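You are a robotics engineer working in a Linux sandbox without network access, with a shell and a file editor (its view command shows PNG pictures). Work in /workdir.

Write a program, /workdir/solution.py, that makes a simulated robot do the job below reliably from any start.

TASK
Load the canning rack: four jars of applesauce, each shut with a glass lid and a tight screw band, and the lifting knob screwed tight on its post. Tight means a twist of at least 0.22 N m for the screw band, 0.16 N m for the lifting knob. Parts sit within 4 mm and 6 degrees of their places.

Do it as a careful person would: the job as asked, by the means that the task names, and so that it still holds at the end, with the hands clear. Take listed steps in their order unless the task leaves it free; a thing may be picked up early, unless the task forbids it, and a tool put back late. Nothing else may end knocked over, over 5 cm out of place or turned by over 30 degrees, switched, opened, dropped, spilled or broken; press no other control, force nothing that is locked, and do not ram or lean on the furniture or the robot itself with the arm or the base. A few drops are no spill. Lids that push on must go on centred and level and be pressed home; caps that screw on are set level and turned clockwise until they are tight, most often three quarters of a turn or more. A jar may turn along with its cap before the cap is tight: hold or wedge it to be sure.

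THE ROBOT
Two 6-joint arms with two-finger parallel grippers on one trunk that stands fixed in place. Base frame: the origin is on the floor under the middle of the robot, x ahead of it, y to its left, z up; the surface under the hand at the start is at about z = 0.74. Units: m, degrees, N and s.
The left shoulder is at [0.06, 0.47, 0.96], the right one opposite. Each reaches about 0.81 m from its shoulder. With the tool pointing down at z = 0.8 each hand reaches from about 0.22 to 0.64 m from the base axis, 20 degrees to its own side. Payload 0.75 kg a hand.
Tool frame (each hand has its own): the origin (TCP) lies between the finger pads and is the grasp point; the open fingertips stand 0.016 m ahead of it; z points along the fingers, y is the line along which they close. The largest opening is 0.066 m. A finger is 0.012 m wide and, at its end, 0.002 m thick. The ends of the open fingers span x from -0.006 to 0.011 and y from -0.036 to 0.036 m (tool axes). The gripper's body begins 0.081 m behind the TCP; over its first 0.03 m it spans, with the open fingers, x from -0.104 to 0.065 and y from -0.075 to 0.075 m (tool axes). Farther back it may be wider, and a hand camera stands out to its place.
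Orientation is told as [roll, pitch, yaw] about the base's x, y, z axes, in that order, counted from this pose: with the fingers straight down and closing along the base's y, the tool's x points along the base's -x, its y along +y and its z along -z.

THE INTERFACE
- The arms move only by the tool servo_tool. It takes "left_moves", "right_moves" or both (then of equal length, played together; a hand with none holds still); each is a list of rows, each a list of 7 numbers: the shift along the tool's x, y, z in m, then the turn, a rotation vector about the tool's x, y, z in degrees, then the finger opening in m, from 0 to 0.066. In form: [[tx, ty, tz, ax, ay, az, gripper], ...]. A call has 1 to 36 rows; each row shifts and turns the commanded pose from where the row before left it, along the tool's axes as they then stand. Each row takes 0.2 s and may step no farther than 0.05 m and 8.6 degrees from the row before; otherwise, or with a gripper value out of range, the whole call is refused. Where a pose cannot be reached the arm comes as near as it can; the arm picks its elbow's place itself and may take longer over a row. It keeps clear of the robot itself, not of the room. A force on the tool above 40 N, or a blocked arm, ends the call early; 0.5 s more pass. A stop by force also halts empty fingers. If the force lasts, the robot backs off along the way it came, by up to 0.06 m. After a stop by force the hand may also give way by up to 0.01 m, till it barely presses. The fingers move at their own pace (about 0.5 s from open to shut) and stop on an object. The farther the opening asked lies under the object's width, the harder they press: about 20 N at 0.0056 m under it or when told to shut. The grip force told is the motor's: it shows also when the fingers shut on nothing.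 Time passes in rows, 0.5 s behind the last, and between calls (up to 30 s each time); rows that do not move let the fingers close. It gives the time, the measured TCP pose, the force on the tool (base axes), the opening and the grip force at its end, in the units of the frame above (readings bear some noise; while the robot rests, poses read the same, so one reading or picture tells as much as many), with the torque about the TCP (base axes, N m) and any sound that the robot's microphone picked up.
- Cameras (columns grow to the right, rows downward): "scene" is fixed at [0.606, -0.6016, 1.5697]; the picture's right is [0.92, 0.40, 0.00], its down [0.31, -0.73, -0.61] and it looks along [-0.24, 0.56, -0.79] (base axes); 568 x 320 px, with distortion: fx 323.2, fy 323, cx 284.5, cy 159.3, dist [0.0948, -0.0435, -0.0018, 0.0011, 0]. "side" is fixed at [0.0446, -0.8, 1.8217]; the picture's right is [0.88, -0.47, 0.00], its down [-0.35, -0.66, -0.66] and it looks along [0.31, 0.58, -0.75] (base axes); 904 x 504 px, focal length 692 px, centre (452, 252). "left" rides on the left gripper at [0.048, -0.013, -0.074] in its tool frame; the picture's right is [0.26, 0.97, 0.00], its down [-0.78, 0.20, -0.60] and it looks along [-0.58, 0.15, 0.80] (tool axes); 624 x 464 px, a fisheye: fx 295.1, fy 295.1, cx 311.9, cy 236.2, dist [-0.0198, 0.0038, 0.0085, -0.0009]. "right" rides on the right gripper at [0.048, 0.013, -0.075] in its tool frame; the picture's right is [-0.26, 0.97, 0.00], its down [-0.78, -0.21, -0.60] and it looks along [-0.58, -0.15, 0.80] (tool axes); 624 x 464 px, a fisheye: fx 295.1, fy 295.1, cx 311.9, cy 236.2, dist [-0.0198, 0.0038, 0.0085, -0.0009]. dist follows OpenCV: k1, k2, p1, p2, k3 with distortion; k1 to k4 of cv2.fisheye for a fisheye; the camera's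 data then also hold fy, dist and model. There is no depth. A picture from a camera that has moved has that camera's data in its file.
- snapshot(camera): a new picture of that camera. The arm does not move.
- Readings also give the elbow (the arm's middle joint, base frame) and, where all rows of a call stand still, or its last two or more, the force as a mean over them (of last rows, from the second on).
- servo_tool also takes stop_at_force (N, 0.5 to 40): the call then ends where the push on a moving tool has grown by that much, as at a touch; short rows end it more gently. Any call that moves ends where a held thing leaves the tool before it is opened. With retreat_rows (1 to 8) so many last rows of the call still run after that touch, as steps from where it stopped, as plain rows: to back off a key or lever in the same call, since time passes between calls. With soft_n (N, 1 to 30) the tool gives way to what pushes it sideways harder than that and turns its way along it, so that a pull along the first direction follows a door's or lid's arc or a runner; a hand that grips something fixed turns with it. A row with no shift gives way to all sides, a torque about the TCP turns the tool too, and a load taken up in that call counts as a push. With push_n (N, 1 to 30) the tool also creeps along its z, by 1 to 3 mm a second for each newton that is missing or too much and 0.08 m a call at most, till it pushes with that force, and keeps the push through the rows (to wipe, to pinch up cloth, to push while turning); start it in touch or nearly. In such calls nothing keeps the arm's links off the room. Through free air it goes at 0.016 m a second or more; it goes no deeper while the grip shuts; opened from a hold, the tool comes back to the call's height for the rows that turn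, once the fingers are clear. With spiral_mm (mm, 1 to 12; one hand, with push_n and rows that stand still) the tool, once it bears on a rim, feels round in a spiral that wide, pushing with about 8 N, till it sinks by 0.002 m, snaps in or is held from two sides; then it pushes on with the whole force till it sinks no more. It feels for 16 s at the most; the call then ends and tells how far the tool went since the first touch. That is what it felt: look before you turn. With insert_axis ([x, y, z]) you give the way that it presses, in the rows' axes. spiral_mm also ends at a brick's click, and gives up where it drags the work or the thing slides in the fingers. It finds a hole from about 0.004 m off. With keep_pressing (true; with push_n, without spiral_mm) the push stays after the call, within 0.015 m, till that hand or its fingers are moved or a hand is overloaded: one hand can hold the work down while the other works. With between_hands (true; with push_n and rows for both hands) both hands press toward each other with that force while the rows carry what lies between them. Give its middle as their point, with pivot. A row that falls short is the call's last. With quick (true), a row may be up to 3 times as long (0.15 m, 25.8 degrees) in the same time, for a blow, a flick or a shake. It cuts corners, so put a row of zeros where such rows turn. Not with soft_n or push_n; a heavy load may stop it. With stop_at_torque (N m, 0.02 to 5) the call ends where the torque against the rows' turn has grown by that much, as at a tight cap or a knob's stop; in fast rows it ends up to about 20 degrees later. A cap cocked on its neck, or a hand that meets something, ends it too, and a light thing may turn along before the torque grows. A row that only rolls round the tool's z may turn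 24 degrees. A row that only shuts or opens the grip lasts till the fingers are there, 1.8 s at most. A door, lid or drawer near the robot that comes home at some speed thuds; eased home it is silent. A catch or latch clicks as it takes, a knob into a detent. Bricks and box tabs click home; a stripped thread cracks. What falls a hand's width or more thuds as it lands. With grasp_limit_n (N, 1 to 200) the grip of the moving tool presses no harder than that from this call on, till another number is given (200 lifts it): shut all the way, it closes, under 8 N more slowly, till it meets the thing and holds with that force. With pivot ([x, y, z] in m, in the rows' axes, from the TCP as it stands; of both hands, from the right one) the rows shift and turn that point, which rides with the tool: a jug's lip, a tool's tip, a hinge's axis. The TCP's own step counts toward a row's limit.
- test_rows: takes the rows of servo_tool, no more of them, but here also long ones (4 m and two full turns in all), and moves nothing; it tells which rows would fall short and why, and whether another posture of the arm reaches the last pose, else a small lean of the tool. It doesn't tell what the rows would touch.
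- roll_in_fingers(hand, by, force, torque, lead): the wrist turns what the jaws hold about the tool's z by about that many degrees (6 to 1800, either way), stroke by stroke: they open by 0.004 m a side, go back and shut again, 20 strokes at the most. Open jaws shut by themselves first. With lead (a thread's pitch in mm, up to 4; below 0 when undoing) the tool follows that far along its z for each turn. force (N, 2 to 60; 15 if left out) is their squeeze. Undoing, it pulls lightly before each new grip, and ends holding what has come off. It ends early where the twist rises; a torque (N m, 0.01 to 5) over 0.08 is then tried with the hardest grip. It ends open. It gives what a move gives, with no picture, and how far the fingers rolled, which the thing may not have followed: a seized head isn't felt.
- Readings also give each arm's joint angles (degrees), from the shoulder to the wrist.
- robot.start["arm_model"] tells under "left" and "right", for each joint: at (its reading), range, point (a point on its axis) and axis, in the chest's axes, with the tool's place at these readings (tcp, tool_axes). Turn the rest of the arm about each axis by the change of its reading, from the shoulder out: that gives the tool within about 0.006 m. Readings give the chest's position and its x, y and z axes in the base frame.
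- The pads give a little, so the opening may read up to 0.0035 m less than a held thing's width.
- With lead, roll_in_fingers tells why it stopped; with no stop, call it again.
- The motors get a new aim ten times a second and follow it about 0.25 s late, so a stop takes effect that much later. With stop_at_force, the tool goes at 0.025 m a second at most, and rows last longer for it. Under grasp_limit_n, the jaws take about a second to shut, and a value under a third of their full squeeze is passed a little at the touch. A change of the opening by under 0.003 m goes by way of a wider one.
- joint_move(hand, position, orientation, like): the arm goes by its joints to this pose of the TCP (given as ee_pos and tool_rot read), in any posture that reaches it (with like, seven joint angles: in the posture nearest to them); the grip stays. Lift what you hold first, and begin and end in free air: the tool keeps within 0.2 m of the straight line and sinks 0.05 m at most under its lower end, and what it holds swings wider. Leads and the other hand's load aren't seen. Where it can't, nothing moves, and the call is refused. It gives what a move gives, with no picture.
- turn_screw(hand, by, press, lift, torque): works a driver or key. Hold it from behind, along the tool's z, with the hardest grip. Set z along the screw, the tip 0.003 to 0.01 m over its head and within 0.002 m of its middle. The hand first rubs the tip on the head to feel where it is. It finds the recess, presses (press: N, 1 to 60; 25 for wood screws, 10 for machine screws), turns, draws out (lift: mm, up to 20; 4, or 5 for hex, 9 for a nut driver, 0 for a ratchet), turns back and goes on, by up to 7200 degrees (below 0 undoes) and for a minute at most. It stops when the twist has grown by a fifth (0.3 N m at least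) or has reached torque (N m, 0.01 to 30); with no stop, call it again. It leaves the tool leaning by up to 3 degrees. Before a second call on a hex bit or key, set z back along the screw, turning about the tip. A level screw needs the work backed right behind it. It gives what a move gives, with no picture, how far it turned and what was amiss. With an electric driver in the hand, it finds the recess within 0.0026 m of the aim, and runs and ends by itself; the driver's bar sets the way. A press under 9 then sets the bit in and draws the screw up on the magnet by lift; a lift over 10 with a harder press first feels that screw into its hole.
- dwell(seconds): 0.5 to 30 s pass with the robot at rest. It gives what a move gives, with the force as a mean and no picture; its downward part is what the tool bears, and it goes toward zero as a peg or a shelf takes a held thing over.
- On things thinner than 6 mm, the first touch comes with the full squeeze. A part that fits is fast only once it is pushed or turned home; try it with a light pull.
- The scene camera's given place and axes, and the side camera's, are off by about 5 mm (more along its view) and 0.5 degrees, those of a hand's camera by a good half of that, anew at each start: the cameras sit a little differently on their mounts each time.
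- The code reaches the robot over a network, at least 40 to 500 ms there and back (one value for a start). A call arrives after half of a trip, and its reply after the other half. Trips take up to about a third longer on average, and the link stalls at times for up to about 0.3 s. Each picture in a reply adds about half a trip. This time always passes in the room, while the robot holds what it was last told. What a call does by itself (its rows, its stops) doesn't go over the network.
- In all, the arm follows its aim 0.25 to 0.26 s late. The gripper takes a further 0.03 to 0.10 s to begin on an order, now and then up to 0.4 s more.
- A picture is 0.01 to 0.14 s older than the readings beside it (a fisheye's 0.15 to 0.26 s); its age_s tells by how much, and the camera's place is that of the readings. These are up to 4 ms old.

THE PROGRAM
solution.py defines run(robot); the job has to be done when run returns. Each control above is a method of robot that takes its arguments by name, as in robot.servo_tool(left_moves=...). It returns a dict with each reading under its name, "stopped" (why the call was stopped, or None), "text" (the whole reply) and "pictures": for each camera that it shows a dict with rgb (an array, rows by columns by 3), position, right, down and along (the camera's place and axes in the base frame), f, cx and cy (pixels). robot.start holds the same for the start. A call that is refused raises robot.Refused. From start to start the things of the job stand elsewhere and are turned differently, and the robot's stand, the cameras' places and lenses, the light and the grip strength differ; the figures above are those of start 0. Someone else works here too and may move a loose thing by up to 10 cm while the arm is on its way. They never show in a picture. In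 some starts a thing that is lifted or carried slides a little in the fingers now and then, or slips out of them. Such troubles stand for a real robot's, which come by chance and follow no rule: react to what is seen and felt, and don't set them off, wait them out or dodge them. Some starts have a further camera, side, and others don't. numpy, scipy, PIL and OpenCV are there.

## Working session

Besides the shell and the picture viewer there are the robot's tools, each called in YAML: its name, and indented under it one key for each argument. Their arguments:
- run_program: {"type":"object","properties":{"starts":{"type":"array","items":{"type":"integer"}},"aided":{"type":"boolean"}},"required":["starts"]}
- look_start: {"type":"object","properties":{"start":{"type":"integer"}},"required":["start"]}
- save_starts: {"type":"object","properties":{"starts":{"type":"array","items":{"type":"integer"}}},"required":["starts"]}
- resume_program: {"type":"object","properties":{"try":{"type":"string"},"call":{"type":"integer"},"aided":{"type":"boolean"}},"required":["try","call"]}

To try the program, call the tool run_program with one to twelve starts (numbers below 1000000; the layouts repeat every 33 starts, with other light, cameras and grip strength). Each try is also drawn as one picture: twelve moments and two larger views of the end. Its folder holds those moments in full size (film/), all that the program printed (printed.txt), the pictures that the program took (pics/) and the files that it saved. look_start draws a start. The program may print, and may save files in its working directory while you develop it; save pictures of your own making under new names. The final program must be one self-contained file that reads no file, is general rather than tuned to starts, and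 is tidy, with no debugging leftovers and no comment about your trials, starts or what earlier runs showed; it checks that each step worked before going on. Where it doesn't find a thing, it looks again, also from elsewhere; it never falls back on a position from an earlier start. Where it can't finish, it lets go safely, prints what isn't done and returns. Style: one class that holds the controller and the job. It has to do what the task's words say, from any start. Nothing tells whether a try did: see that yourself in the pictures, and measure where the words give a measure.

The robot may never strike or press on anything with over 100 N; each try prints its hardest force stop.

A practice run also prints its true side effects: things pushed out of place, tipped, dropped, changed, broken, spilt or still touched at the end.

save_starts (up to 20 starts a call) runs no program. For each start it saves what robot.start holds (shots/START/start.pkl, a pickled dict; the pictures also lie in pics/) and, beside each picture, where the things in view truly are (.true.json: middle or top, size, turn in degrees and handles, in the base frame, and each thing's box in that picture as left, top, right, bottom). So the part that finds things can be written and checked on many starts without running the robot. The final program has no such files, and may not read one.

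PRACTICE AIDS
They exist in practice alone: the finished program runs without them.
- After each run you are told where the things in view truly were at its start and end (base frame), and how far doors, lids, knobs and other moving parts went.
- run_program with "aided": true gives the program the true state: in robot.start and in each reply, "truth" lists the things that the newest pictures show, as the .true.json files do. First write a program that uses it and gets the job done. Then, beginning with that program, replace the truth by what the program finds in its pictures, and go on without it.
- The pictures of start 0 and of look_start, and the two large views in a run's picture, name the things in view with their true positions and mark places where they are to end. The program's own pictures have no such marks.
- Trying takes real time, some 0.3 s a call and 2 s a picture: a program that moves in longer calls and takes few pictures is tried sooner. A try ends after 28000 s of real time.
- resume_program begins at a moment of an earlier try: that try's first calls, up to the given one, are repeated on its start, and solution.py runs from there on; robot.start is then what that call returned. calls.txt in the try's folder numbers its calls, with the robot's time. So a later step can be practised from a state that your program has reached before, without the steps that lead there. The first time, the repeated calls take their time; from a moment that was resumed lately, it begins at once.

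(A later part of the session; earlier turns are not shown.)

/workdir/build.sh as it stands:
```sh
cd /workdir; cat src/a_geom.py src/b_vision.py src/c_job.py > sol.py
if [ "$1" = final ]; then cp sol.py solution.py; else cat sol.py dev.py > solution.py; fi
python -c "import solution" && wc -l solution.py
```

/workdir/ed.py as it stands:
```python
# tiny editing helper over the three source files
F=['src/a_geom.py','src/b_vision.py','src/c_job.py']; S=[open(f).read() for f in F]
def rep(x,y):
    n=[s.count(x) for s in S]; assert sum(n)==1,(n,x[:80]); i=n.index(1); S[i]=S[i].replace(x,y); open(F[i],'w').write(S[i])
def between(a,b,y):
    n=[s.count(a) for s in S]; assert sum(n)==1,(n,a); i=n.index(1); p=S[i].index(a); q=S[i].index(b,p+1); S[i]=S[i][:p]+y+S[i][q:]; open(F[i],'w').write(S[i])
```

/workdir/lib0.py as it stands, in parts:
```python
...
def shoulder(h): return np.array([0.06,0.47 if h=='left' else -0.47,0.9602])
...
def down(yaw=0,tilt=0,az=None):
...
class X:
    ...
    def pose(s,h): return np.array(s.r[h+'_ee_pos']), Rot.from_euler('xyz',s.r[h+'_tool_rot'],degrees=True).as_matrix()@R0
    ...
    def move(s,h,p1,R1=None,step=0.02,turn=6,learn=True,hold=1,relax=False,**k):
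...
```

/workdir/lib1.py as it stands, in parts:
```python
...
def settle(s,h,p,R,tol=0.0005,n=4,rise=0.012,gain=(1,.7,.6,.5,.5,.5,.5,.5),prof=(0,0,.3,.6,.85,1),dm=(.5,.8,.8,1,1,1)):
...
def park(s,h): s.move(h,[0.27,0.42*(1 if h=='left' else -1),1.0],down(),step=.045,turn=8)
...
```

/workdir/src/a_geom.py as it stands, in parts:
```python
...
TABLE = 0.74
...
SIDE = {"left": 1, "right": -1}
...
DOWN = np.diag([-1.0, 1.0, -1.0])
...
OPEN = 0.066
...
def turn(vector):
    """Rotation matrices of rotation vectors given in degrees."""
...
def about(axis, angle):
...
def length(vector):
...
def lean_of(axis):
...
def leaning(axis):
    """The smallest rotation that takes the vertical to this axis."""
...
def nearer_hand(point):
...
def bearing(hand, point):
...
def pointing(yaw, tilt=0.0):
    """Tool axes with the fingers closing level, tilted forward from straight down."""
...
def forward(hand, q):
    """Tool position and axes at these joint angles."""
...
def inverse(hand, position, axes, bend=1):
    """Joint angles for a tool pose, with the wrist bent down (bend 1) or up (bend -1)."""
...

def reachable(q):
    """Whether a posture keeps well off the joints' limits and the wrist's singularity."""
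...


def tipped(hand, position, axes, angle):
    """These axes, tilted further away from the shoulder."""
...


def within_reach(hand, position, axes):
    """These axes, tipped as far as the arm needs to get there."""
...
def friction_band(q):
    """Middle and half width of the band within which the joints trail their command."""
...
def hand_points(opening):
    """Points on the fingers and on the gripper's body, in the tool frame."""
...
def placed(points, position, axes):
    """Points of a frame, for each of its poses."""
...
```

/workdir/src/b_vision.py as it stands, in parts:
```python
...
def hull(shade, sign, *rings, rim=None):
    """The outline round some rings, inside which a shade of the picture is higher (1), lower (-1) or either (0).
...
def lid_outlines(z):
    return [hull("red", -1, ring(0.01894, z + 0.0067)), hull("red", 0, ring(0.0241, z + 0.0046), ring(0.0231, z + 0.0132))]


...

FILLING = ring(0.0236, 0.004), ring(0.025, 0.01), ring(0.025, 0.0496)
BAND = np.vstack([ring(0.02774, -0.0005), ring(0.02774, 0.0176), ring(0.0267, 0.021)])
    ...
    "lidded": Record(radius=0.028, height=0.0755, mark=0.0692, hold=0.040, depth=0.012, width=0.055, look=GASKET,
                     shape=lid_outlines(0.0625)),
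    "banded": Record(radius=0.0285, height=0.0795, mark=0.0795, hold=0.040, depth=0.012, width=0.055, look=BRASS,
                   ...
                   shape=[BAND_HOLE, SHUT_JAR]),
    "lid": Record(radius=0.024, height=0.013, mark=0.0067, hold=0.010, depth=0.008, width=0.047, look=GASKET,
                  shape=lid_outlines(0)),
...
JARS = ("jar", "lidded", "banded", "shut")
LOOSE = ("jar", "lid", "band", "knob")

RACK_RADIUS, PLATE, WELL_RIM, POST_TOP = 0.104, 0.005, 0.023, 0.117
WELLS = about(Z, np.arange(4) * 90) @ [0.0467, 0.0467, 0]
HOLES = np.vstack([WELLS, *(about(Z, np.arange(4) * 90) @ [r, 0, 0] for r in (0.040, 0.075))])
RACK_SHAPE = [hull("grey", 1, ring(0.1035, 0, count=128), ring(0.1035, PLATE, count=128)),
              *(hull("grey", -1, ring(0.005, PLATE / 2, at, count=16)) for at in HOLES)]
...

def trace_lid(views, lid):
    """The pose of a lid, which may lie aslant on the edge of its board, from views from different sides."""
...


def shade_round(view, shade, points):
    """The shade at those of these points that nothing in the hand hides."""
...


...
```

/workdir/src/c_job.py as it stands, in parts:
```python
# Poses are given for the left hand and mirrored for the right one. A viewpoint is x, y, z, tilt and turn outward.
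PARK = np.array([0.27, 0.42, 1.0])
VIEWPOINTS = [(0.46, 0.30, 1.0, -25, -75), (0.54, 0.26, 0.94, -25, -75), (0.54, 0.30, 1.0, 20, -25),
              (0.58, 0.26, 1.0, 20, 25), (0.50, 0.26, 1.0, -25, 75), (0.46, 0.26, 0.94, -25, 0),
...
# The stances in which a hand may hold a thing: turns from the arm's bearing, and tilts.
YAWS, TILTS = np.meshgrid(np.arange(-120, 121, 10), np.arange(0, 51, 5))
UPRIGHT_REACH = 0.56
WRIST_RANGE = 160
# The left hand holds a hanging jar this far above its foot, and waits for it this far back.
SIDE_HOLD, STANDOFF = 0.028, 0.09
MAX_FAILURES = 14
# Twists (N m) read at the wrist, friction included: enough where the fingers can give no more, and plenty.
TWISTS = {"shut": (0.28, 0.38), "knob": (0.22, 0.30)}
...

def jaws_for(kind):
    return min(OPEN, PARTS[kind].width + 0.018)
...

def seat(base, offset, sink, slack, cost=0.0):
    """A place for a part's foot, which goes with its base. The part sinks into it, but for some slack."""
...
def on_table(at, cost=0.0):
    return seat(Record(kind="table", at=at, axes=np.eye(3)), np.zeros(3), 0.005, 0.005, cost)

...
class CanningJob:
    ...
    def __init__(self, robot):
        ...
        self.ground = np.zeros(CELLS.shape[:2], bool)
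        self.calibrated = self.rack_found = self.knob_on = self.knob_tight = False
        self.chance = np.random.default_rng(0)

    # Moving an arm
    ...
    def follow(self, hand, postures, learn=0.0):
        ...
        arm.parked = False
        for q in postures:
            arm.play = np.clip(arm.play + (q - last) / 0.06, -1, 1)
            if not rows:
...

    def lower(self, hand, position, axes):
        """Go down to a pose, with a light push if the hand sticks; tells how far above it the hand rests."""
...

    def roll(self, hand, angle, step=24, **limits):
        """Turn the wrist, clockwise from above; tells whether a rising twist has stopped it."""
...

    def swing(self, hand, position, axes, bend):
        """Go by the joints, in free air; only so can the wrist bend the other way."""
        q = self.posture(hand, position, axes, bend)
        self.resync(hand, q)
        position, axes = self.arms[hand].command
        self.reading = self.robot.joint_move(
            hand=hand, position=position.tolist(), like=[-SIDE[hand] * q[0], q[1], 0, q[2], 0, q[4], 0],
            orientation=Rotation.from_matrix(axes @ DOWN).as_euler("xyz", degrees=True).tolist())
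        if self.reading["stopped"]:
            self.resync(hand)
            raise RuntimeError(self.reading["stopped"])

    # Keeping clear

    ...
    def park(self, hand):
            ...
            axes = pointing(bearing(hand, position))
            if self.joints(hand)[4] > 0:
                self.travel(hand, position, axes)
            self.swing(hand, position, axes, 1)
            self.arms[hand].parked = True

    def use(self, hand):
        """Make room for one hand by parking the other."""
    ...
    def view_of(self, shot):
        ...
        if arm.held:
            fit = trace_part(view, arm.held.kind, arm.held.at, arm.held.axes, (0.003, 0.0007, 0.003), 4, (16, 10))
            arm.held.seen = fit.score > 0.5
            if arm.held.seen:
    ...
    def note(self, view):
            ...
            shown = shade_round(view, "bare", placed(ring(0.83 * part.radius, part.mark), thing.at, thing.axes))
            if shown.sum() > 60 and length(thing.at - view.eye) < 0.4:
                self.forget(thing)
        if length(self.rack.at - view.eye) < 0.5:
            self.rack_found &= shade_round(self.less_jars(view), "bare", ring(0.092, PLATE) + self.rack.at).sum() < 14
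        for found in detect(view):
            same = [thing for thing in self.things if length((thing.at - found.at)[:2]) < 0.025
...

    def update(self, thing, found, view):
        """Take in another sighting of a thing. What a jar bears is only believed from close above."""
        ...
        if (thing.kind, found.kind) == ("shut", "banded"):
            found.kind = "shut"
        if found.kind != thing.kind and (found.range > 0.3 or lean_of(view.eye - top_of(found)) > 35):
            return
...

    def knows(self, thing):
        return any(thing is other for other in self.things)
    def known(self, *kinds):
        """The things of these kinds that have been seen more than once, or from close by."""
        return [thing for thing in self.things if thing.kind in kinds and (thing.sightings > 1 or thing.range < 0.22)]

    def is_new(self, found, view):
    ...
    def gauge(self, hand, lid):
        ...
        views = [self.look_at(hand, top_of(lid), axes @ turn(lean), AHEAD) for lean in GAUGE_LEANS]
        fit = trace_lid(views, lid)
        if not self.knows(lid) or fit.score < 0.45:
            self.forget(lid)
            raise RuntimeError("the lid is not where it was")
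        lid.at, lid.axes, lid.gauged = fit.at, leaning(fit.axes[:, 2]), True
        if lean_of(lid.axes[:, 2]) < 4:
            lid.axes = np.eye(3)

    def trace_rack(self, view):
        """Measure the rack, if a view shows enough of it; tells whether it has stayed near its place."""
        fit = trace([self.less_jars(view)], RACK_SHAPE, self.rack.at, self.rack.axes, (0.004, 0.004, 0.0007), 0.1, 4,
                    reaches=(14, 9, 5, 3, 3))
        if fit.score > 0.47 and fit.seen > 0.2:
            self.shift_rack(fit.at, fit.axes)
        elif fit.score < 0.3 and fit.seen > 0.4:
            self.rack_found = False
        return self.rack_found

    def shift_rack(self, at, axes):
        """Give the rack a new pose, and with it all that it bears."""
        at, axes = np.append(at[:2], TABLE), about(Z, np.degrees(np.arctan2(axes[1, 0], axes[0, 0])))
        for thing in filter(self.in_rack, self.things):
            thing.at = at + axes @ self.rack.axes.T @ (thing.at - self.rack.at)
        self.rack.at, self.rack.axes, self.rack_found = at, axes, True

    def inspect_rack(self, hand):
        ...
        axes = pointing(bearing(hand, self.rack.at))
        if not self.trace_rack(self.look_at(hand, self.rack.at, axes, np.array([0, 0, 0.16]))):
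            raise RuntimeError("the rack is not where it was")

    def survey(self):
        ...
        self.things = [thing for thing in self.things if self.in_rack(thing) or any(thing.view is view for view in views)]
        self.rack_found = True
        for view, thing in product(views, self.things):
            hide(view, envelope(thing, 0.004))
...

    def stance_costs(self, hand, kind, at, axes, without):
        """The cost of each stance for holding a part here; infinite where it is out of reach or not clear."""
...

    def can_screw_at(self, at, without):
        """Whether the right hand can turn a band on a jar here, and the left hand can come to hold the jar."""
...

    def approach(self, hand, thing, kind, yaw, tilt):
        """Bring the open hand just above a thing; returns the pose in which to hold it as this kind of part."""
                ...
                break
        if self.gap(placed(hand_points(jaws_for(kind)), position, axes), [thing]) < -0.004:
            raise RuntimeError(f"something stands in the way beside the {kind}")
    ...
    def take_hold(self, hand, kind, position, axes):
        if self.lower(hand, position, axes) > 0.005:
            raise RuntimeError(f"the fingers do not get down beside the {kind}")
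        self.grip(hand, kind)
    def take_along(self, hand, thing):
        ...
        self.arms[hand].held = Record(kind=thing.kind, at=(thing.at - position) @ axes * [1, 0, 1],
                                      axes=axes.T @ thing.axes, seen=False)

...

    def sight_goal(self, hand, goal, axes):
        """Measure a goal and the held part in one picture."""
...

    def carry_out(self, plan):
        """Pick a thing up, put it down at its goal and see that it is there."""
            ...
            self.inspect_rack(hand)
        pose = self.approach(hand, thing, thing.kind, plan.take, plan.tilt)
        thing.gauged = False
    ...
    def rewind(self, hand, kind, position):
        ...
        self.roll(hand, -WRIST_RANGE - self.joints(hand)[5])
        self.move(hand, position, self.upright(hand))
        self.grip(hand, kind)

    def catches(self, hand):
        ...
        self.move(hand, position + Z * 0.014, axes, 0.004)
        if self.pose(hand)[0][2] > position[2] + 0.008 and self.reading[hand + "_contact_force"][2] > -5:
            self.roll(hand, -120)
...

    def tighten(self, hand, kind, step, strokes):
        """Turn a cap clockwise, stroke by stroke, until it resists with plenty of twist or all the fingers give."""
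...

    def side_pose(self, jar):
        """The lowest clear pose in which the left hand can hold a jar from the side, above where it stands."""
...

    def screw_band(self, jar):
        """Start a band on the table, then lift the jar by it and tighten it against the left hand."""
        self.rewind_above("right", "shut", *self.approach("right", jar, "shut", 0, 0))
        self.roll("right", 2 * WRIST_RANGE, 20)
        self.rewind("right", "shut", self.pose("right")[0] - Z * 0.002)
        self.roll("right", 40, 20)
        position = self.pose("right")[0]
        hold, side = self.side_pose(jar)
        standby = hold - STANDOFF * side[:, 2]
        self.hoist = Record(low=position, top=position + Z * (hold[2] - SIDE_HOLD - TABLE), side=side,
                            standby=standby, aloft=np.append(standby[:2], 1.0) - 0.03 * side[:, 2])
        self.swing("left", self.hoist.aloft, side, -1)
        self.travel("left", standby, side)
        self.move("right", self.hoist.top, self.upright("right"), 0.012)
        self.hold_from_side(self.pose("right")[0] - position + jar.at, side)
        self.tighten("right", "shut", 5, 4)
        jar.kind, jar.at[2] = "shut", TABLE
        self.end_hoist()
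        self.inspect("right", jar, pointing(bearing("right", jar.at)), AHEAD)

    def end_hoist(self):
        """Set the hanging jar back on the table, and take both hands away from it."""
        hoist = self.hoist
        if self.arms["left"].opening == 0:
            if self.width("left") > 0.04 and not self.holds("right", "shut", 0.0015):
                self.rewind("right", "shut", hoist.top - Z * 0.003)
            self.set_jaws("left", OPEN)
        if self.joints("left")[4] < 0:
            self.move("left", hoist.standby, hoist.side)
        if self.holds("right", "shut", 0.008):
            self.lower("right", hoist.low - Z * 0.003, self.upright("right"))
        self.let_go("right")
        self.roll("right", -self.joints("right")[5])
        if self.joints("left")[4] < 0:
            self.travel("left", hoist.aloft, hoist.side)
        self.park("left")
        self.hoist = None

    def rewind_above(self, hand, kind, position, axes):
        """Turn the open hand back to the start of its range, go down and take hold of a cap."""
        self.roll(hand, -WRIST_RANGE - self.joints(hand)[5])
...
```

```bash
cd /workdir; ls runs/029_start50 | head -20; ls runs/029_start50/pics | wc -l; ls runs/029_start50/pics | head -8;  ls runs/029_start50/pics | tail -4; du -sh runs/029_start50; sed -n 1,5p runs/029_start50/calls.txt | cut -c1-150; tail -32 runs/029_start50/ev.txt | cut -c1-170; cat t37.py | head -40
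```

```text
calls.txt
ev.txt
film.png
map36.pkl
printed.txt
solution.py
0
1.6M	runs/029_start50
1 3.4 s servo_tool
2 4.5 s joint_move
3 10.3 s servo_tool
4 10.7 s snapshot
5 13.9 s servo_tool
 824  2188   roll r 120 q6 121 T 0.08 z0.8834 F [5.5, 5.2, 7.0] 0.0343 False
 826  2193   catches True [(0.8868, 7.0), (0.89, -17.8), (0.8874, 3.3)]
 828  2198  screw_knob right
 830  2204   rack True [ 0.4434 -0.0667  0.74  ] -1.2 err[-1.6 -0.7  0.5] tilt0
 838  2226   settle r [-1.   0.2 -1.1]
 840  2233   lower r [-0.7 -1.3 -4.1] F [-3.7, -3.5, -3.3]
 841  2234   grip r 0.033 24.5
 842  2239   roll r 320 q6 159 T 0.03 z0.8759 F [1.4, 0.0, -0.9] 0.033 False
 843  2240   roll r 3 q6 162 T 0.07 z0.8758 F [5.3, 3.7, -1.0] 0.033 False
 847  2250   grip r 0.0327 23.8
 848  2255   roll r 319 q6 159 T 0.09 z0.8748 F [5.8, 4.4, 1.8] 0.0327 False
 849  2256   roll r 3 q6 162 T 0.07 z0.8747 F [5.0, 4.0, -0.6] 0.0327 False
 853  2265   grip r 0.0343 24.2
 854  2270   roll r 319 q6 159 T 0.03 z0.8781 F [1.4, 1.3, 0.1] 0.034 False
 855  2271   roll r 3 q6 162 T 0.07 z0.8780 F [6.9, 7.0, 3.0] 0.034 False
 859  2280   grip r 0.0341 23.9
 860  2286   roll r 319 q6 159 T 0.06 z0.8799 F [1.2, 2.0, -0.1] 0.0341 False
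 861  2287   roll r 3 q6 162 T 0.04 z0.8798 F [-2.4, -2.8, -0.3] 0.0341 False
 865  2296   grip r 0.0342 23.7
 866  2302   roll r 319 q6 159 T 0.08 z0.8766 F [0.1, -0.9, 0.3] 0.0342 False
 867  2303   roll r 3 q6 162 T 0.09 z0.8766 F [1.7, 0.1, -0.1] 0.0342 False
 871  2312   grip r 0.0342 24.0
 872  2317   roll r 318 q6 159 T 0.06 z0.8759 F [-7.1, -8.7, 0.5] 0.0345 False
 873  2318   roll r 3 q6 162 T 0.04 z0.8759 F [-0.2, -1.8, 0.8] 0.0345 False
 877  2328   grip r 0.0345 24.3
 878  2331   STOP stopped in row 10 (right hand): the torque grew by the amount asked; the commanded pose is now the measured on
 878  2331   roll r 319 q6 -39 T -0.22 z0.8771 F [-5.9, -4.9, -0.1] 0.0344 True
 879  2332   roll r 3 q6 -38 T 0.2 z0.8771 F [-2.4, -2.3, 0.6] 0.0344 False
 880  2333   roll r 3 q6 -35 T 0.29 z0.8771 F [6.6, 6.1, 2.9] 0.0344 False
 881  2334   roll r 3 q6 -32 T 0.26 z0.8771 F [-3.1, -3.2, -0.6] 0.0344 False
 885  2342   roll r 37 q6 0 T -0.01 z0.9087 F [0.8, 0.3, -1.0] 0.066 False
 887  2347  END []
from rp import *
both=PARTS['lid'].shape
for run in ('028_start0','028_start17','028_start5','029_start33','029_start73','026_start17'):
    job=load(run)
    for e in job.snaps:
        if e.held and e.held['kind']=='lid':
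            s='%s %d'%(run,e.n)
            for sh in (both,both[:1]):
                PARTS['lid'].shape=sh; v=vw(job,e); h=job.arms[e.hand].held; at=v.tool[0]+v.tool[1]@h.at; ax=v.tool[1]@h.axes; c=at+ax[:,2]*.0065
                T=[t for t in e.truth if 'glass' in t['name']]
                if not T: continue
                t=min(T,key=lambda t:length(c-t['centre'])); s+=' | %s err%s lean%.1f'%(h.seen,((c-t['centre'])*1000).round(1),lean_of(ax[:,2]))
            print(s,'tilt',t['tilt'])ls: cannot access 'runs/029_start50/pics': No such file or directory
ls: cannot access 'runs/029_start50/pics': No such file or directory
ls: cannot access 'runs/029_start50/pics': No such file or directory
```

```bash
cd /workdir; mkdir -p bak; cp -r src bak/src_029; cat > e.py <<'EOF'
from ed import *
# ---------- geometry
between('def reachable(q):','def tipped(','''def reachable(q, bold=False):
    """Whether a posture keeps well off the joints' limits and the wrist's singularity."""
    least, most = [-120, -30, 26 - 10 * bold, -70, 12, -150], [120, 78 + 10 * bold, 140, 70, 120, 150]
    return ((q > least) & (q < most)).all(-1)


def paced(postures):
    """The steps through some postures, made shorter where the elbow is nearly straight and the joints would race."""
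    return np.vstack([np.linspace(a, b, int(8 * abs(b - a)[1:3].max() / max(min(a[2], b[2]), 10)) + 2)[1:]
                      for a, b in zip(postures, postures[1:])])


''')
# ---------- vision
rep('''"lid": Record(radius=0.024, height=0.013, mark=0.0067, hold=0.010, depth=0.008,''','''"lid": Record(radius=0.024, height=0.013, mark=0.0067, hold=0.010, depth=0.006,''')
rep('''LOOSE = ("jar", "lid", "band", "knob")
''','''LOOSE = ("jar", "lid", "band", "knob")
# The share of its outline that fits when a part is found where it truly sits in the fingers.
HELD_SCORES = {"jar": 0.55, "lid": 0.72, "band": 0.8, "shut": 0.68, "knob": 0.68}
# The thickness of the board on which lids lie, the height of a jar's rim and that of the seat for its lid.
BOARD, JAR_RIM, LID_SEAT = 0.008, 0.068, 0.0625
''')
rep('shape=lid_outlines(0.0625)),','shape=lid_outlines(LID_SEAT)),')
rep('''# The thickness of the board on which lids lie, the height of a jar's rim and that of the seat for its lid.
BOARD, JAR_RIM, LID_SEAT = 0.008, 0.068, 0.0625
''','')
rep('''FILLING = ring(''','''# The thickness of the board on which lids lie, the height of a jar's rim and that of the seat for its lid.
BOARD, JAR_RIM, LID_SEAT = 0.008, 0.068, 0.0625
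FILLING = ring(''')
between('def trace_lid(views, lid):','def shade_round(','''def trace_held(view, held):
    """The pose of a part in the fingers, where it may have slid or swung since it was last seen."""
    def fitted(slide, swing):
        at, axes = about(Y, swing) @ (held.at - slide * held.axes[:, 2]), about(Y, swing) @ held.axes
        return trace_part(view, held.kind, at, axes, (0.003, 0.0007, 0.003), 4, (16, 10))

    fit = fitted(0, 0)
    if fit.score > HELD_SCORES[held.kind]:
        return fit
    slides = np.array([-0.15, 0, 0.18, 0.35]) * max(PARTS[held.kind].height, 0.03)
    other = max((fitted(*change) for change in product(slides, (0, 15, -15, 30, -30))), key=lambda fit: fit.score)
    return other if other.score > fit.score + 0.08 else fit


def trace_lid(views, lid):
    """The pose of a lid, which may lie aslant on the edge of its board: that in which all views show a round gasket."""
    part = PARTS["lid"]
    gasket, mark = part.shape[0], lid.at + part.mark * lid.axes[:, 2]
    frames = turn([(x, y, 0) for x, y in product(range(-36, 37, 2), repeat=2)])
    ovality, marks = 0, []
    for view in views:
        fits = [trace([view], [gasket], mark - part.mark * axes[:, 2], axes, 0.01, 20, pivot=part.mark,
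                      reaches=(16, 10, 6, 4, 3, 3)) for axes in (np.eye(3), *turn(ring(25, 0, count=4)))]
        fit = max(fits, key=lambda fit: fit.score)
        if fit.score > 0.6:
            rays = (placed(gasket.points[::4], fit.at, fit.axes) - view.eye) @ frames
            cut = rays / -rays[..., 2:]
            middle = (np.linalg.pinv(cut) @ length(cut[..., :2])[..., None] ** 2)[..., 0] * [0.5, 0.5, 0] - Z
            radii = length(cut - middle[:, None])
            ovality = ovality + radii.var(1) / radii.mean(1) ** 2
            marks.append(view.eye + (frames @ middle[..., None])[..., 0] * GASKET_RADIUS / radii.mean(1)[:, None])
    if len(marks) < 2:
        return None
    best = np.argmin(ovality + 0.04 * (length(np.array(marks) - mark) ** 2).sum(0))
    axes = frames[best] if lean_of(frames[best, :, 2]) > 5 else np.eye(3)
    at = np.mean(marks, 0)[best] - part.mark * axes[:, 2]
    # It rests either on the table or on the board.
    resting = TABLE + GASKET_RADIUS * length(axes[:2, 2])
    bare = np.concatenate([shade_round(view, "bare", ring(0.03, TABLE, at)) for view in views]).mean()
    at[2] = resting + BOARD * (at[2] - resting + BOARD * (0.5 - bare) > BOARD / 2)
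    return Record(at=at, axes=axes)


''')
rep('''    return [hull("red", -1, ring(0.01894, z + 0.0067)), hull("red", 0, ring(0.0241, z + 0.0046), ring(0.0231, z + 0.0132))]''',
'''    return [hull("red", -1, ring(GASKET_RADIUS, z + 0.0067)),
            hull("red", 0, ring(0.0241, z + 0.0046), ring(0.0231, z + 0.0132))]''')
rep('''# The thickness of the board on which lids lie, the height of a jar's rim and that of the seat for its lid.
BOARD, JAR_RIM, LID_SEAT = 0.008, 0.068, 0.0625
''','''# The thickness of the board on which lids lie, the heights of a jar's rim and of its lid, and a gasket's inner radius.
BOARD, JAR_RIM, LID_SEAT, GASKET_RADIUS = 0.008, 0.068, 0.0625, 0.01894
''')
# ---------- job: constants
rep('''PARK = np.array([0.27, 0.42, 1.0])
''','''PARK, FLIP = np.array([0.27, 0.42, 1.0]), np.array([0.594, 0.337, 1.0])
''')
rep('np.arange(0, 51, 5))','np.arange(0, 61, 5))')
rep('''MAX_FAILURES = 14
''','''# The right hand turns a band with its grasp point this far above the jar's foot, clear of the glass.
BAND_HOLD = 0.079
MAX_FAILURES = 20
''')
rep('''def jaws_for(kind):''','''def level_pose(hand):
    """The pose in which a hand, pointing level, lets its wrist bend the other way."""
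    position = FLIP * [1, SIDE[hand], 1]
    return position, pointing(bearing(hand, position), 90)


def aloft(position, axes):
    """The pose high above a level hand, and a little behind it."""
    return np.append(position[:2], FLIP[2]) - 0.03 * axes[:, 2], axes


def jaws_for(kind):''')
rep('''        self.calibrated = self.rack_found = self.knob_on = self.knob_tight = False
        self.chance = np.random.default_rng(0)
''','''        self.calibrated = self.mapped = self.knob_on = self.knob_tight = False
        # Plans are varied by chance, the more the more steps have lately failed.
        self.chance, self.unease = np.random.default_rng(0), 0.0
''')
rep('''        for q in postures:
            arm.play''','''        for q in paced([last, *postures]):
            arm.play''')
between('    def lower(self, hand, position, axes):','    def roll(','''    def push(self, hand):
        """The force with which a hand bears down."""
        return self.reading[hand + "_contact_force"][2]

    def lower(self, hand, position, axes):
        """Go down to a pose, with a light push if the hand sticks; tells how far above it the hand rests."""
        self.move(hand, position, axes, 0.003)
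        short = self.pose(hand)[0][2] - position[2]
        if short > 0.0015 and self.push(hand) < 8:
            self.move(hand, position - Z * min(short, 0.004), axes, 0.003)
        return self.pose(hand)[0][2] - position[2]

    def reach_down(self, hand, position, axes):
        """Go down to a pose in free air, anew if the hand rests too high or too low; tells how far above it is."""
        aim = position
        for tries in range(4):
            if tries:
                self.move(hand, position + Z * 0.01, axes)
            self.move(hand, aim, axes, 0.003)
            miss = self.pose(hand)[0][2] - position[2]
            if abs(miss) < 0.0025 or miss > 0 and self.push(hand) > 10:
                break
            aim = aim - Z * np.clip(0.6 * miss, -0.003, 0.003)
        return miss

''')
between('    def swing(self, hand, position, axes, bend):','    # Keeping clear','''    def swing(self, hand, position, axes, bend):
        """Go by the joints, in free air; only so can the wrist bend the other way."""
        q = self.posture(hand, position, axes, bend)
        position, axes = forward(hand, q - friction_band(q)[0])
        self.reading = self.robot.joint_move(
            hand=hand, position=position.tolist(), like=[-SIDE[hand] * q[0], q[1], 0, q[2], 0, q[4], 0],
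            orientation=Rotation.from_matrix(axes @ DOWN).as_euler("xyz", degrees=True).tolist())
        self.arms[hand].parked = False
        self.resync(hand, None if self.reading["stopped"] else q)
        if self.reading["stopped"]:
            raise RuntimeError(self.reading["stopped"])

''')
rep('''            if self.joints(hand)[4] > 0:
                self.travel(hand, position, axes)
            self.swing''','''            if self.joints(hand)[4] > 0:
                self.travel(hand, position, axes)
            else:
                self.travel(hand, *aloft(*self.pose(hand)))
                self.travel(hand, *level_pose(hand))
            self.swing''')
# ---------- seeing
rep('''            fit = trace_part(view, arm.held.kind, arm.held.at, arm.held.axes, (0.003, 0.0007, 0.003), 4, (16, 10))
''','''            fit = trace_held(view, arm.held)
''')
rep('''            if shown.sum() > 60 and length(thing.at - view.eye) < 0.4:
                self.forget(thing)
        if length(self.rack.at - view.eye) < 0.5:
            self.rack_found &= shade_round(self.less_jars(view), "bare", ring(0.092, PLATE) + self.rack.at).sum() < 14
''','''            if shown.sum() > 60 and length(thing.at - view.eye) < 0.4:
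                self.lose(thing)
        if self.misses_rack(view):
            self.mapped = False
''')
rep('''    def update(self, thing, found, view):''','''    def misses_rack(self, view):
        """Whether a view shows the bare table where the rack should be."""
        bare = shade_round(self.less_jars(view), "bare", ring(0.092, PLATE) + self.rack.at)
        return length(self.rack.at - view.eye) < 0.5 and bare.sum() > 13

    def update(self, thing, found, view):''')
rep('''            found.kind = "shut"
        if found.kind''','''            ray = top_of(found) - view.eye
            found.kind, found.at = "shut", found.at + ray * (TABLE + PLATE * self.in_rack(found) - found.at[2]) / ray[2]
        if found.kind''')
rep('''    def knows(self, thing):''','''    def lose(self, thing):
        """Forget a thing that is not where it was. It has to be searched for, unless it was only glimpsed."""
        self.mapped &= not is_sure(thing)
        self.forget(thing)

    def knows(self, thing):''')
rep('''        """The things of these kinds that have been seen more than once, or from close by."""
        return [thing for thing in self.things if thing.kind in kinds and (thing.sightings > 1 or thing.range < 0.22)]
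''','''        return [thing for thing in self.things if thing.kind in kinds and is_sure(thing)]
''')
rep('''def seat(base, offset''','''def is_sure(thing):
    """Whether a thing has been seen more than once, or from close by."""
    return thing.sightings > 1 or thing.range < 0.22


def seat(base, offset''')
rep('''                return
        self.forget(thing)
        raise RuntimeError(f"the {kind} is not where it was")''','''                return
        self.lose(thing)
        raise RuntimeError(f"the {kind} is not where it was")''')
between('''        fit = trace_lid(views, lid)''','    def shift_rack(','''        fit = trace_lid(views, lid)
        if not fit and self.knows(lid):
            views += [self.look_at(hand, top_of(lid), axes @ turn(lean), AHEAD) for lean in GLANCES[1:] * 0.7]
            fit = trace_lid(views, lid)
        if not fit or not self.knows(lid):
            self.lose(lid)
            raise RuntimeError("the lid is not where it was")
        lid.at, lid.axes, lid.gauged = fit.at, fit.axes, True

    def check_rack(self, view):
        """See that the rack has stayed near its place, and measure it unless a held jar hides most of it."""
        held = self.arms[view.hand].held
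        fit = trace([self.less_jars(view)], RACK_SHAPE, self.rack.at, self.rack.axes, (0.004, 0.004, 0.0007), 0.1, 4,
                    reaches=(14, 9, 5, 3, 3))
        if fit.score > 0.47 and fit.seen > 0.2 and not (held and held.kind in JARS):
            self.shift_rack(fit.at, fit.axes)
        if fit.score < 0.3 and fit.seen > 0.4 or self.misses_rack(view):
            self.mapped = False
            raise RuntimeError("the rack is not where it was")

''')
rep('self.rack.at, self.rack.axes, self.rack_found = at, axes, True','self.rack.at, self.rack.axes = at, axes')
rep('''        if not self.trace_rack(self.look_at(hand, self.rack.at, axes, np.array([0, 0, 0.16]))):
            raise RuntimeError("the rack is not where it was")
''','''        self.check_rack(self.look_at(hand, self.rack.at, axes, np.array([0, 0, 0.16])))
''')
rep('''        self.rack_found = True
        for view, thing''','''        self.mapped = True
        for view, thing''')
# ---------- planning
between('    def stance_costs(','    def can_screw_at(','''    def stance_costs(self, hand, kind, at, axes, without, bold=False):
        """The cost of each stance for holding a part here; infinite where it is out of reach or not clear.

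        A bold stance may use up the margins that are otherwise kept.
        """
        position, tool = grip_pose(kind, at, axes, bearing(hand, at) + YAWS, TILTS)
        low, high = inverse(hand, position, tool), inverse(hand, position + Z * 0.03, tool)
        usable = reachable(low, bold) & reachable(high, bold) & (bold | (TILTS <= 50))
        costs = np.full(YAWS.shape, np.inf)
        if usable.any():
            points = hand_points(jaws_for(kind))
            body, points = points[:, 2] < -0.03, placed(points, position[usable], tool[usable])
            floor = TABLE + 0.004 * (1 - on_map(self.ground, points))
            sunk = np.clip(floor - points[..., 2], 0, 1).max(1)
            gap = np.minimum(self.gap(points, without), points[:, body, 2].min(1) - TABLE)
            cost = TILTS[usable] / 12 + (YAWS[usable] / 50) ** 2 + np.clip((45 - high[usable, 2]) / 10, 0, 9) ** 2
            cost += np.clip((0.014 - gap) / 0.005, 0, 9) ** 2 + sunk * 700
            costs[usable] = np.where(gap > LEAST_GAP[bold], cost, np.inf)
        return costs

    def plan(self, thing, goals, upright=False, bold=False):
        """The cheapest way for one hand to take a thing to one of these goals with an unchanged tilt, if any."""
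        best = None
        for hand in SIDE:
            taking = self.stance_costs(hand, thing.kind, thing.at, thing.axes, [thing], bold)
            taking += self.chance.uniform(0, 0.3 + self.unease, taking.shape)
            taking[upright & (TILTS > 0)] = np.inf
            for goal in goals if np.isfinite(taking).any() else ():
                without = [thing, goal.base] if goal.base.kind in JARS or thing.kind == "knob" else [thing]
                putting = self.stance_costs(hand, thing.kind, place_of(goal), np.eye(3), without, bold)
                costs = taking.min(1) + putting.min(1) + goal.cost
                row = costs.argmin()
                if costs[row] < (best.cost if best else np.inf):
                    best = Record(thing=thing, goal=goal, hand=hand, cost=costs[row], bold=bold, tilt=TILTS[row, 0],
                                  take=YAWS[row, taking[row].argmin()], put=YAWS[row, putting[row].argmin()])
        return best

    def relay(self, thing, goals, upright, bold):
        """A plan that takes a thing to a place on the table from which it can reach one of these goals, if any."""
        if not any(np.isfinite(self.stance_costs(hand, thing.kind, thing.at, thing.axes, [thing], bold)).any()
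                   for hand in SIDE):
            return None
        cells, costs = self.spots(thing)
        reach = length((cells - shoulder(nearer_hand(place_of(goals[0]))))[:, :2])
        costs = costs + 10 * length(cells - thing.at) + 100 * np.clip(reach - UPRIGHT_REACH, 0, 1)
        for cell in cells[np.argsort(costs)][::3]:
            plan = self.plan(thing, [on_table(cell)], False, bold)
            pose, (thing.at, thing.axes) = (thing.at, thing.axes), (cell, np.eye(3))
            onward = plan and self.plan(thing, goals[:3], upright)
            thing.at, thing.axes = pose
            if onward:
                return plan
        return None

    def plan_for_any(self, things, goals, upright=False):
        """The cheapest plan for any of these things; failing that, a way by another place, or else a bold plan."""
        for bold in (False, True):
            plans = [plan for plan in (self.plan(thing, goals, upright, bold) for thing in things) if plan]
            if plans:
                return min(plans, key=lambda plan: plan.cost)
            for thing in things if goals else ():
                plan = self.relay(thing, goals, upright, bold)
                if plan:
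                    return plan
        self.mapped = False
        raise RuntimeError(f"no hand can take a {things[0].kind} to its place")

''')
rep('''UPRIGHT_REACH = 0.56
''','''UPRIGHT_REACH = 0.56
# How far the hand's outline has to stay from other things in an ordinary stance, and in a bold one.
LEAST_GAP = {False: 0.001, True: -0.008}
''')
# ---------- handling
rep('def approach(self, hand, thing, kind, yaw, tilt):','def approach(self, hand, thing, kind, yaw=0, tilt=0, bold=False):')
rep('position, axes), [thing]) < -0.004:','position, axes), [thing]) < LEAST_GAP[bold] - 0.004:')
rep('''        if self.lower(hand, position, axes) > 0.005:
            raise RuntimeError(f"the fingers''','''        if self.reach_down(hand, position, axes) > 0.0045:
            raise RuntimeError(f"the fingers''')
rep('''axes=axes.T @ thing.axes, seen=False)''','''axes=axes.T @ thing.axes, seen=False, refuges=0)''')
between('    def sight_goal(','    def carry_out(','''    def holding(self, hand, place, axes):
        """The tool pose near these axes in which the held part stands level, with its foot at a place."""
        held = self.arms[hand].held
        level = leaning(axes @ held.axes[:, 2]).T @ axes
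        posed = within_reach(hand, place + Z * 0.012 - level @ held.at, level)
        return place - posed @ held.at, posed

    def sight_goal(self, hand, goal, axes):
        """Measure a goal and the held part in one picture."""
        part, base = PARTS[self.arms[hand].held.kind], goal.base
        if base.kind in JARS:
            return self.inspect(hand, base, axes, BESIDE)
        view = self.look_at(hand, place_of(goal) + Z * goal.sink, axes, BESIDE + Z * part.hold / 2)
        if base is self.rack:
            return self.check_rack(view)
        covered = 1 - shade_round(view, "bare", ring(part.radius, TABLE, base.at))
        if self.gap(base.at[None]) < part.radius or not self.mapped and covered.sum() > 8:
            self.ground &= ~discs([(*base.at[:2], 0.02)])
            raise RuntimeError("the place is taken")

    def put_down(self, hand, goal, yaw, tilt):
        """Lower the held part into its goal, and try again close by while it does not sink in."""
        held, base = self.arms[hand].held, goal.base
        axes = pointing(yaw + bearing(hand, place_of(goal)), tilt)
        for tries, aside in enumerate(SEARCH, 1):
            self.sight_goal(hand, goal, axes)
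            askew = not held.seen or lean_of(axes @ held.axes[:, 2]) > 20
            if not self.holds(hand, held.kind) or askew and (base.kind != "table" or tries > 1):
                raise RuntimeError(f"the {held.kind} has slipped in the fingers")
            above, posed = self.holding(hand, place_of(goal) + aside + Z * (goal.sink + 0.004), axes)
            below = above - Z * (goal.sink + 0.005)
            if held.kind == "lid" and base.kind in JARS:
                # Fingers that reach past the rim would grip the jar too.
                tips = placed(hand_points(self.width(hand)), below, posed)[:, 2].min()
                below[2] += max(0, base.at[2] + JAR_RIM - 0.001 - tips)
            self.travel(hand, above + Z * 0.012, posed)
            self.settle(hand, above, posed, 0.003 if base.kind == "table" else 0.0008)
            sunk = self.lower(hand, below, posed) < goal.slack
            if sunk and (held.kind != "knob" or base is not self.rack or self.catches(hand)):
                return
            self.move(hand, above + Z * 0.004, posed)
        raise RuntimeError(f"the {held.kind} does not go into its place")

''')
rep('thing.kind, plan.take, plan.tilt)','thing.kind, plan.take, plan.tilt, plan.bold)')
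rep('''    return seat(Record(kind="table", at=at, axes=np.eye(3)), np.zeros(3), 0.005, 0.005, cost)''',
    '''    return seat(Record(kind="table", at=at, axes=np.eye(3)), np.zeros(3), 0.005, 0.007, cost)''')
# ---------- screwing
rep('''        self.move(hand, position, self.upright(hand))
        self.grip(hand, kind)''','''        self.take_hold(hand, kind, position, self.upright(hand))''')
rep('''and self.reading[hand + "_contact_force"][2] > -5:''','and self.push(hand) > -5:')
between('    def tighten(','    def side_pose(','''    def tighten(self, hand, kind, position, step, strokes):
        """Turn a cap clockwise, stroke by stroke, until it resists with plenty of twist or all the fingers give."""
        enough, plenty = TWISTS[kind]
        for _ in range(strokes):
            felt = peak = 0
            while self.joints(hand)[5] < WRIST_RANGE - 5 and self.holds(hand, kind):
                if felt < 0.1:
                    self.roll(hand, WRIST_RANGE - self.joints(hand)[5], step, stop_at_torque=0.13)
                self.roll(hand, 3)
                felt = self.reading[hand + "_wrist_torque"][2]
                if felt > plenty or peak > max(enough, felt):
                    return
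                peak = max(peak, felt)
            self.rewind(hand, kind, position)
        raise RuntimeError("the thread does not get tight")

''')
between('    def screw_band(','    def rewind_above(','''    def screw_band(self, jar):
        """Start a band on the table, then lift the jar by it and tighten it against the left hand."""
        position, axes = self.approach("right", jar, "shut")
        foot = np.append(position[:2], TABLE)
        self.rewind_above("right", "shut", foot + Z * BAND_HOLD, axes)
        self.roll("right", 2 * WRIST_RANGE, 20)
        self.rewind("right", "shut", np.append(self.pose("right")[0][:2], TABLE + BAND_HOLD))
        self.roll("right", 40, 20)
        hold, side = self.side_pose(foot, jar)
        low = self.pose("right")[0]
        hoist = self.hoist = Record(low=low, hold=hold, side=side, standby=hold - STANDOFF * side[:, 2], regrip=None)
        self.swing("left", *level_pose("left"), -1)
        self.travel("left", *aloft(hoist.standby, side))
        self.travel("left", hoist.standby, side)
        self.move("right", low + Z * (hold[2] - SIDE_HOLD - TABLE), self.upright("right"), 0.012)
        self.hold_from_side(foot + self.pose("right")[0] - low, side)
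        hoist.regrip = self.pose("right")[0] + Z * (TABLE + BAND_HOLD - low[2])
        self.tighten("right", "shut", hoist.regrip, 5, 4)
        jar.kind, jar.at[2] = "shut", TABLE
        self.end_hoist()
        self.inspect("right", jar, pointing(bearing("right", jar.at)), AHEAD)

    def end_hoist(self):
        """Set the hanging jar back on the table, and take both hands away from it."""
        hoist = self.hoist
        if self.arms["left"].opening == 0:
            regrip, hoist.regrip = hoist.regrip, None
            if regrip is not None and not self.holds("right", "shut", 0.0015):
                self.rewind("right", "shut", regrip)
            if not self.holds("right", "shut", 0.008):
                self.lower_from_side()
            self.set_jaws("left", OPEN)
        if length(self.pose("left")[0] - hoist.hold) < STANDOFF - 0.01:
            self.move("left", hoist.standby, hoist.side)
        if self.holds("right", "shut", 0.008):
            self.lower("right", hoist.low - Z * 0.002, self.upright("right"))
        self.hoist = None
        self.let_go("right")
        self.roll("right", -self.joints("right")[5])
        self.park("left")

    def lower_from_side(self):
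        """Bring a jar that only the left hand holds as near to the table as that hand can go."""
        self.let_go("right")
        position, axes = self.pose("left")
        for angle in range(0, 50, 5):
            pass

''')
EOF
echo
```

```text
(no output)
```

```bash
cd /workdir; python - <<'EOF'
s=open('e.py').read()
a=s.index('            regrip, hoist.regrip = hoist.regrip, None'); b=s.index('            self.set_jaws("left", OPEN)\n        if length')
s=s[:a]+'''            hoist.regrips += 1
            if self.width("left") > 0.04 and not self.holds("right", "shut", 0.0015) and hoist.regrips < 4:
                self.rewind("right", "shut", hoist.top)
'''+s[b:]
a=s.index('    def lower_from_side(self):'); s=s[:a]+"''')\n"
s=s.replace('''        hoist = self.hoist = Record(low=low, hold=hold, side=side, standby=hold - STANDOFF * side[:, 2], regrip=None)
''','''        hoist = self.hoist = Record(low=low, top=low + Z * (hold[2] - SIDE_HOLD - TABLE), hold=hold, side=side,
                                    standby=hold - STANDOFF * side[:, 2], regrips=0)
''').replace('''self.move("right", low + Z * (hold[2] - SIDE_HOLD - TABLE), self.upright''','''self.move("right", hoist.top, self.upright''')
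s=s.replace('''        hoist.regrip = self.pose("right")[0] + Z * (TABLE + BAND_HOLD - low[2])
        self.tighten("right", "shut", hoist.regrip, 5, 4)''','''        hoist.top = self.pose("right")[0] + Z * (TABLE + BAND_HOLD - low[2])
        self.tighten("right", "shut", hoist.top, 5, 4)''')
s+='''
rep("def side_pose(self, jar):","def side_pose(self, foot, jar):")
rep("""position, axes = jar.at + Z * height, pointing(bearing("left", jar.at) + yaw, 90)""","""position, axes = foot + Z * height, pointing(bearing("left", foot) + yaw, 90)""")
rep("""self.tighten(hand, "knob", 16, 12)""","""self.tighten(hand, "knob", position, 16, 12)""")
rep("""("band", 0.013, 0.004)""","""("band", 0.013, 0.008)""")
rep("[seat(ready[0], Z * 0.0625, sink, slack)]","[seat(ready[0], Z * LID_SEAT, sink, slack)]")
rep("""            self.survey()
            raise RuntimeError(f"no {kinds[0]} was in sight")""","""            self.mapped = False
            raise RuntimeError(f"no {kinds[0]} is in sight")""")
rep("""        \\"\\"\\"The loose things of these kinds; if none is known, the table is looked over again.\\"\\"\\"""","""        \\"\\"\\"The loose things of these kinds; if none is known, the table has to be looked over again.\\"\\"\\"""")
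rep("""for jar in self.known("shut") if self.rack and""","""for jar in self.known("shut", "banded") if self.rack and""")
rep("if not self.rack_found:\\n            return self.survey()","if not self.mapped:\\n            return self.survey()")
rep("""        unshut = [jar for jar in self.known(*JARS) if jar.kind != "shut"]""","""        unshut = [jar for jar in loose if jar.kind != "shut"]""")
between("    def recover(self):","    def missing(self):",\'\'\'    def recover(self):
        """Set down what the hands still hold, and draw them back."""
        self.reading = self.robot.dwell(seconds=0.5)
        if self.hoist:
            self.end_hoist()
        for hand, arm in self.arms.items():
            if arm.held and self.width(hand) < 0.02:
                arm.held, self.mapped = None, False
            if arm.held:
                self.set_down(hand)
            elif not arm.parked and self.joints(hand)[4] > 0:
                self.let_go(hand)
                self.roll(hand, -self.joints(hand)[5])

    def set_down(self, hand):
        """Take a held part, however it sits in the fingers, to a free place, and feel the way down till it stands."""
        held, (position, axes) = self.arms[hand].held, self.pose(hand)
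        held.refuges += 1
        place = np.append((position + axes @ held.at)[:2], TABLE)
        if held.refuges < 5:
            goal, axes = self.refuge(hand)
            self.sight_goal(hand, goal, axes)
            place = place_of(goal)
            self.travel(hand, *self.holding(hand, place + Z * 0.04, axes))
        position, axes = self.holding(hand, place, axes)
        for height in np.arange(self.pose(hand)[0][2], position[2] - 0.012, -0.004):
            self.move(hand, np.append(position[:2], height), axes)
            if self.pose(hand)[0][2] - height > 0.009 or self.push(hand) > 9:
                break
        thing = self.let_go(hand)
        thing.at = place
        self.things.append(thing)

    def refuge(self, hand):
        """A free place nearby for the held part, and the tool's axes with which it stands there."""
        held = self.arms[hand].held
        row = np.argmin(abs(TILTS[:, 0] - np.degrees(np.arcsin(-held.axes[0, 2]))))
        cells, costs = self.spots(held)
        costs = costs + 20 * length(cells - self.pose(hand)[0]) + self.chance.uniform(0, 1 + self.unease, len(costs))
        for limit, cell in product((6, np.inf), cells[np.argsort(costs)]):
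            stances = self.stance_costs(hand, held.kind, cell, np.eye(3), [], limit > 6)[row]
            if stances.min() < limit:
                return on_table(cell), pointing(bearing(hand, cell) + YAWS[row, stances.argmin()], TILTS[row, 0])
        raise RuntimeError(f"there is no room to set the {held.kind} down")

\'\'\')
rep("for _ in range(100):","for _ in range(150):")
rep("""                    self.step()
                    continue""","""                    self.step()
                    self.unease *= 0.7
                    continue""")
rep("""            except (RuntimeError, self.robot.Refused) as trouble:
                failures.append(trouble)
                troubled = True""","""            except (RuntimeError, ValueError, IndexError, self.robot.Refused) as trouble:
                failures.append(trouble)
                troubled, self.unease = True, self.unease + 1""")
'''
open('e.py','w').write(s)
EOF
python e.py && grep -n "rack_found\|trace_rack\|plan_from" src/*.py; sh build.sh
```

```text
1732 solution.py
```

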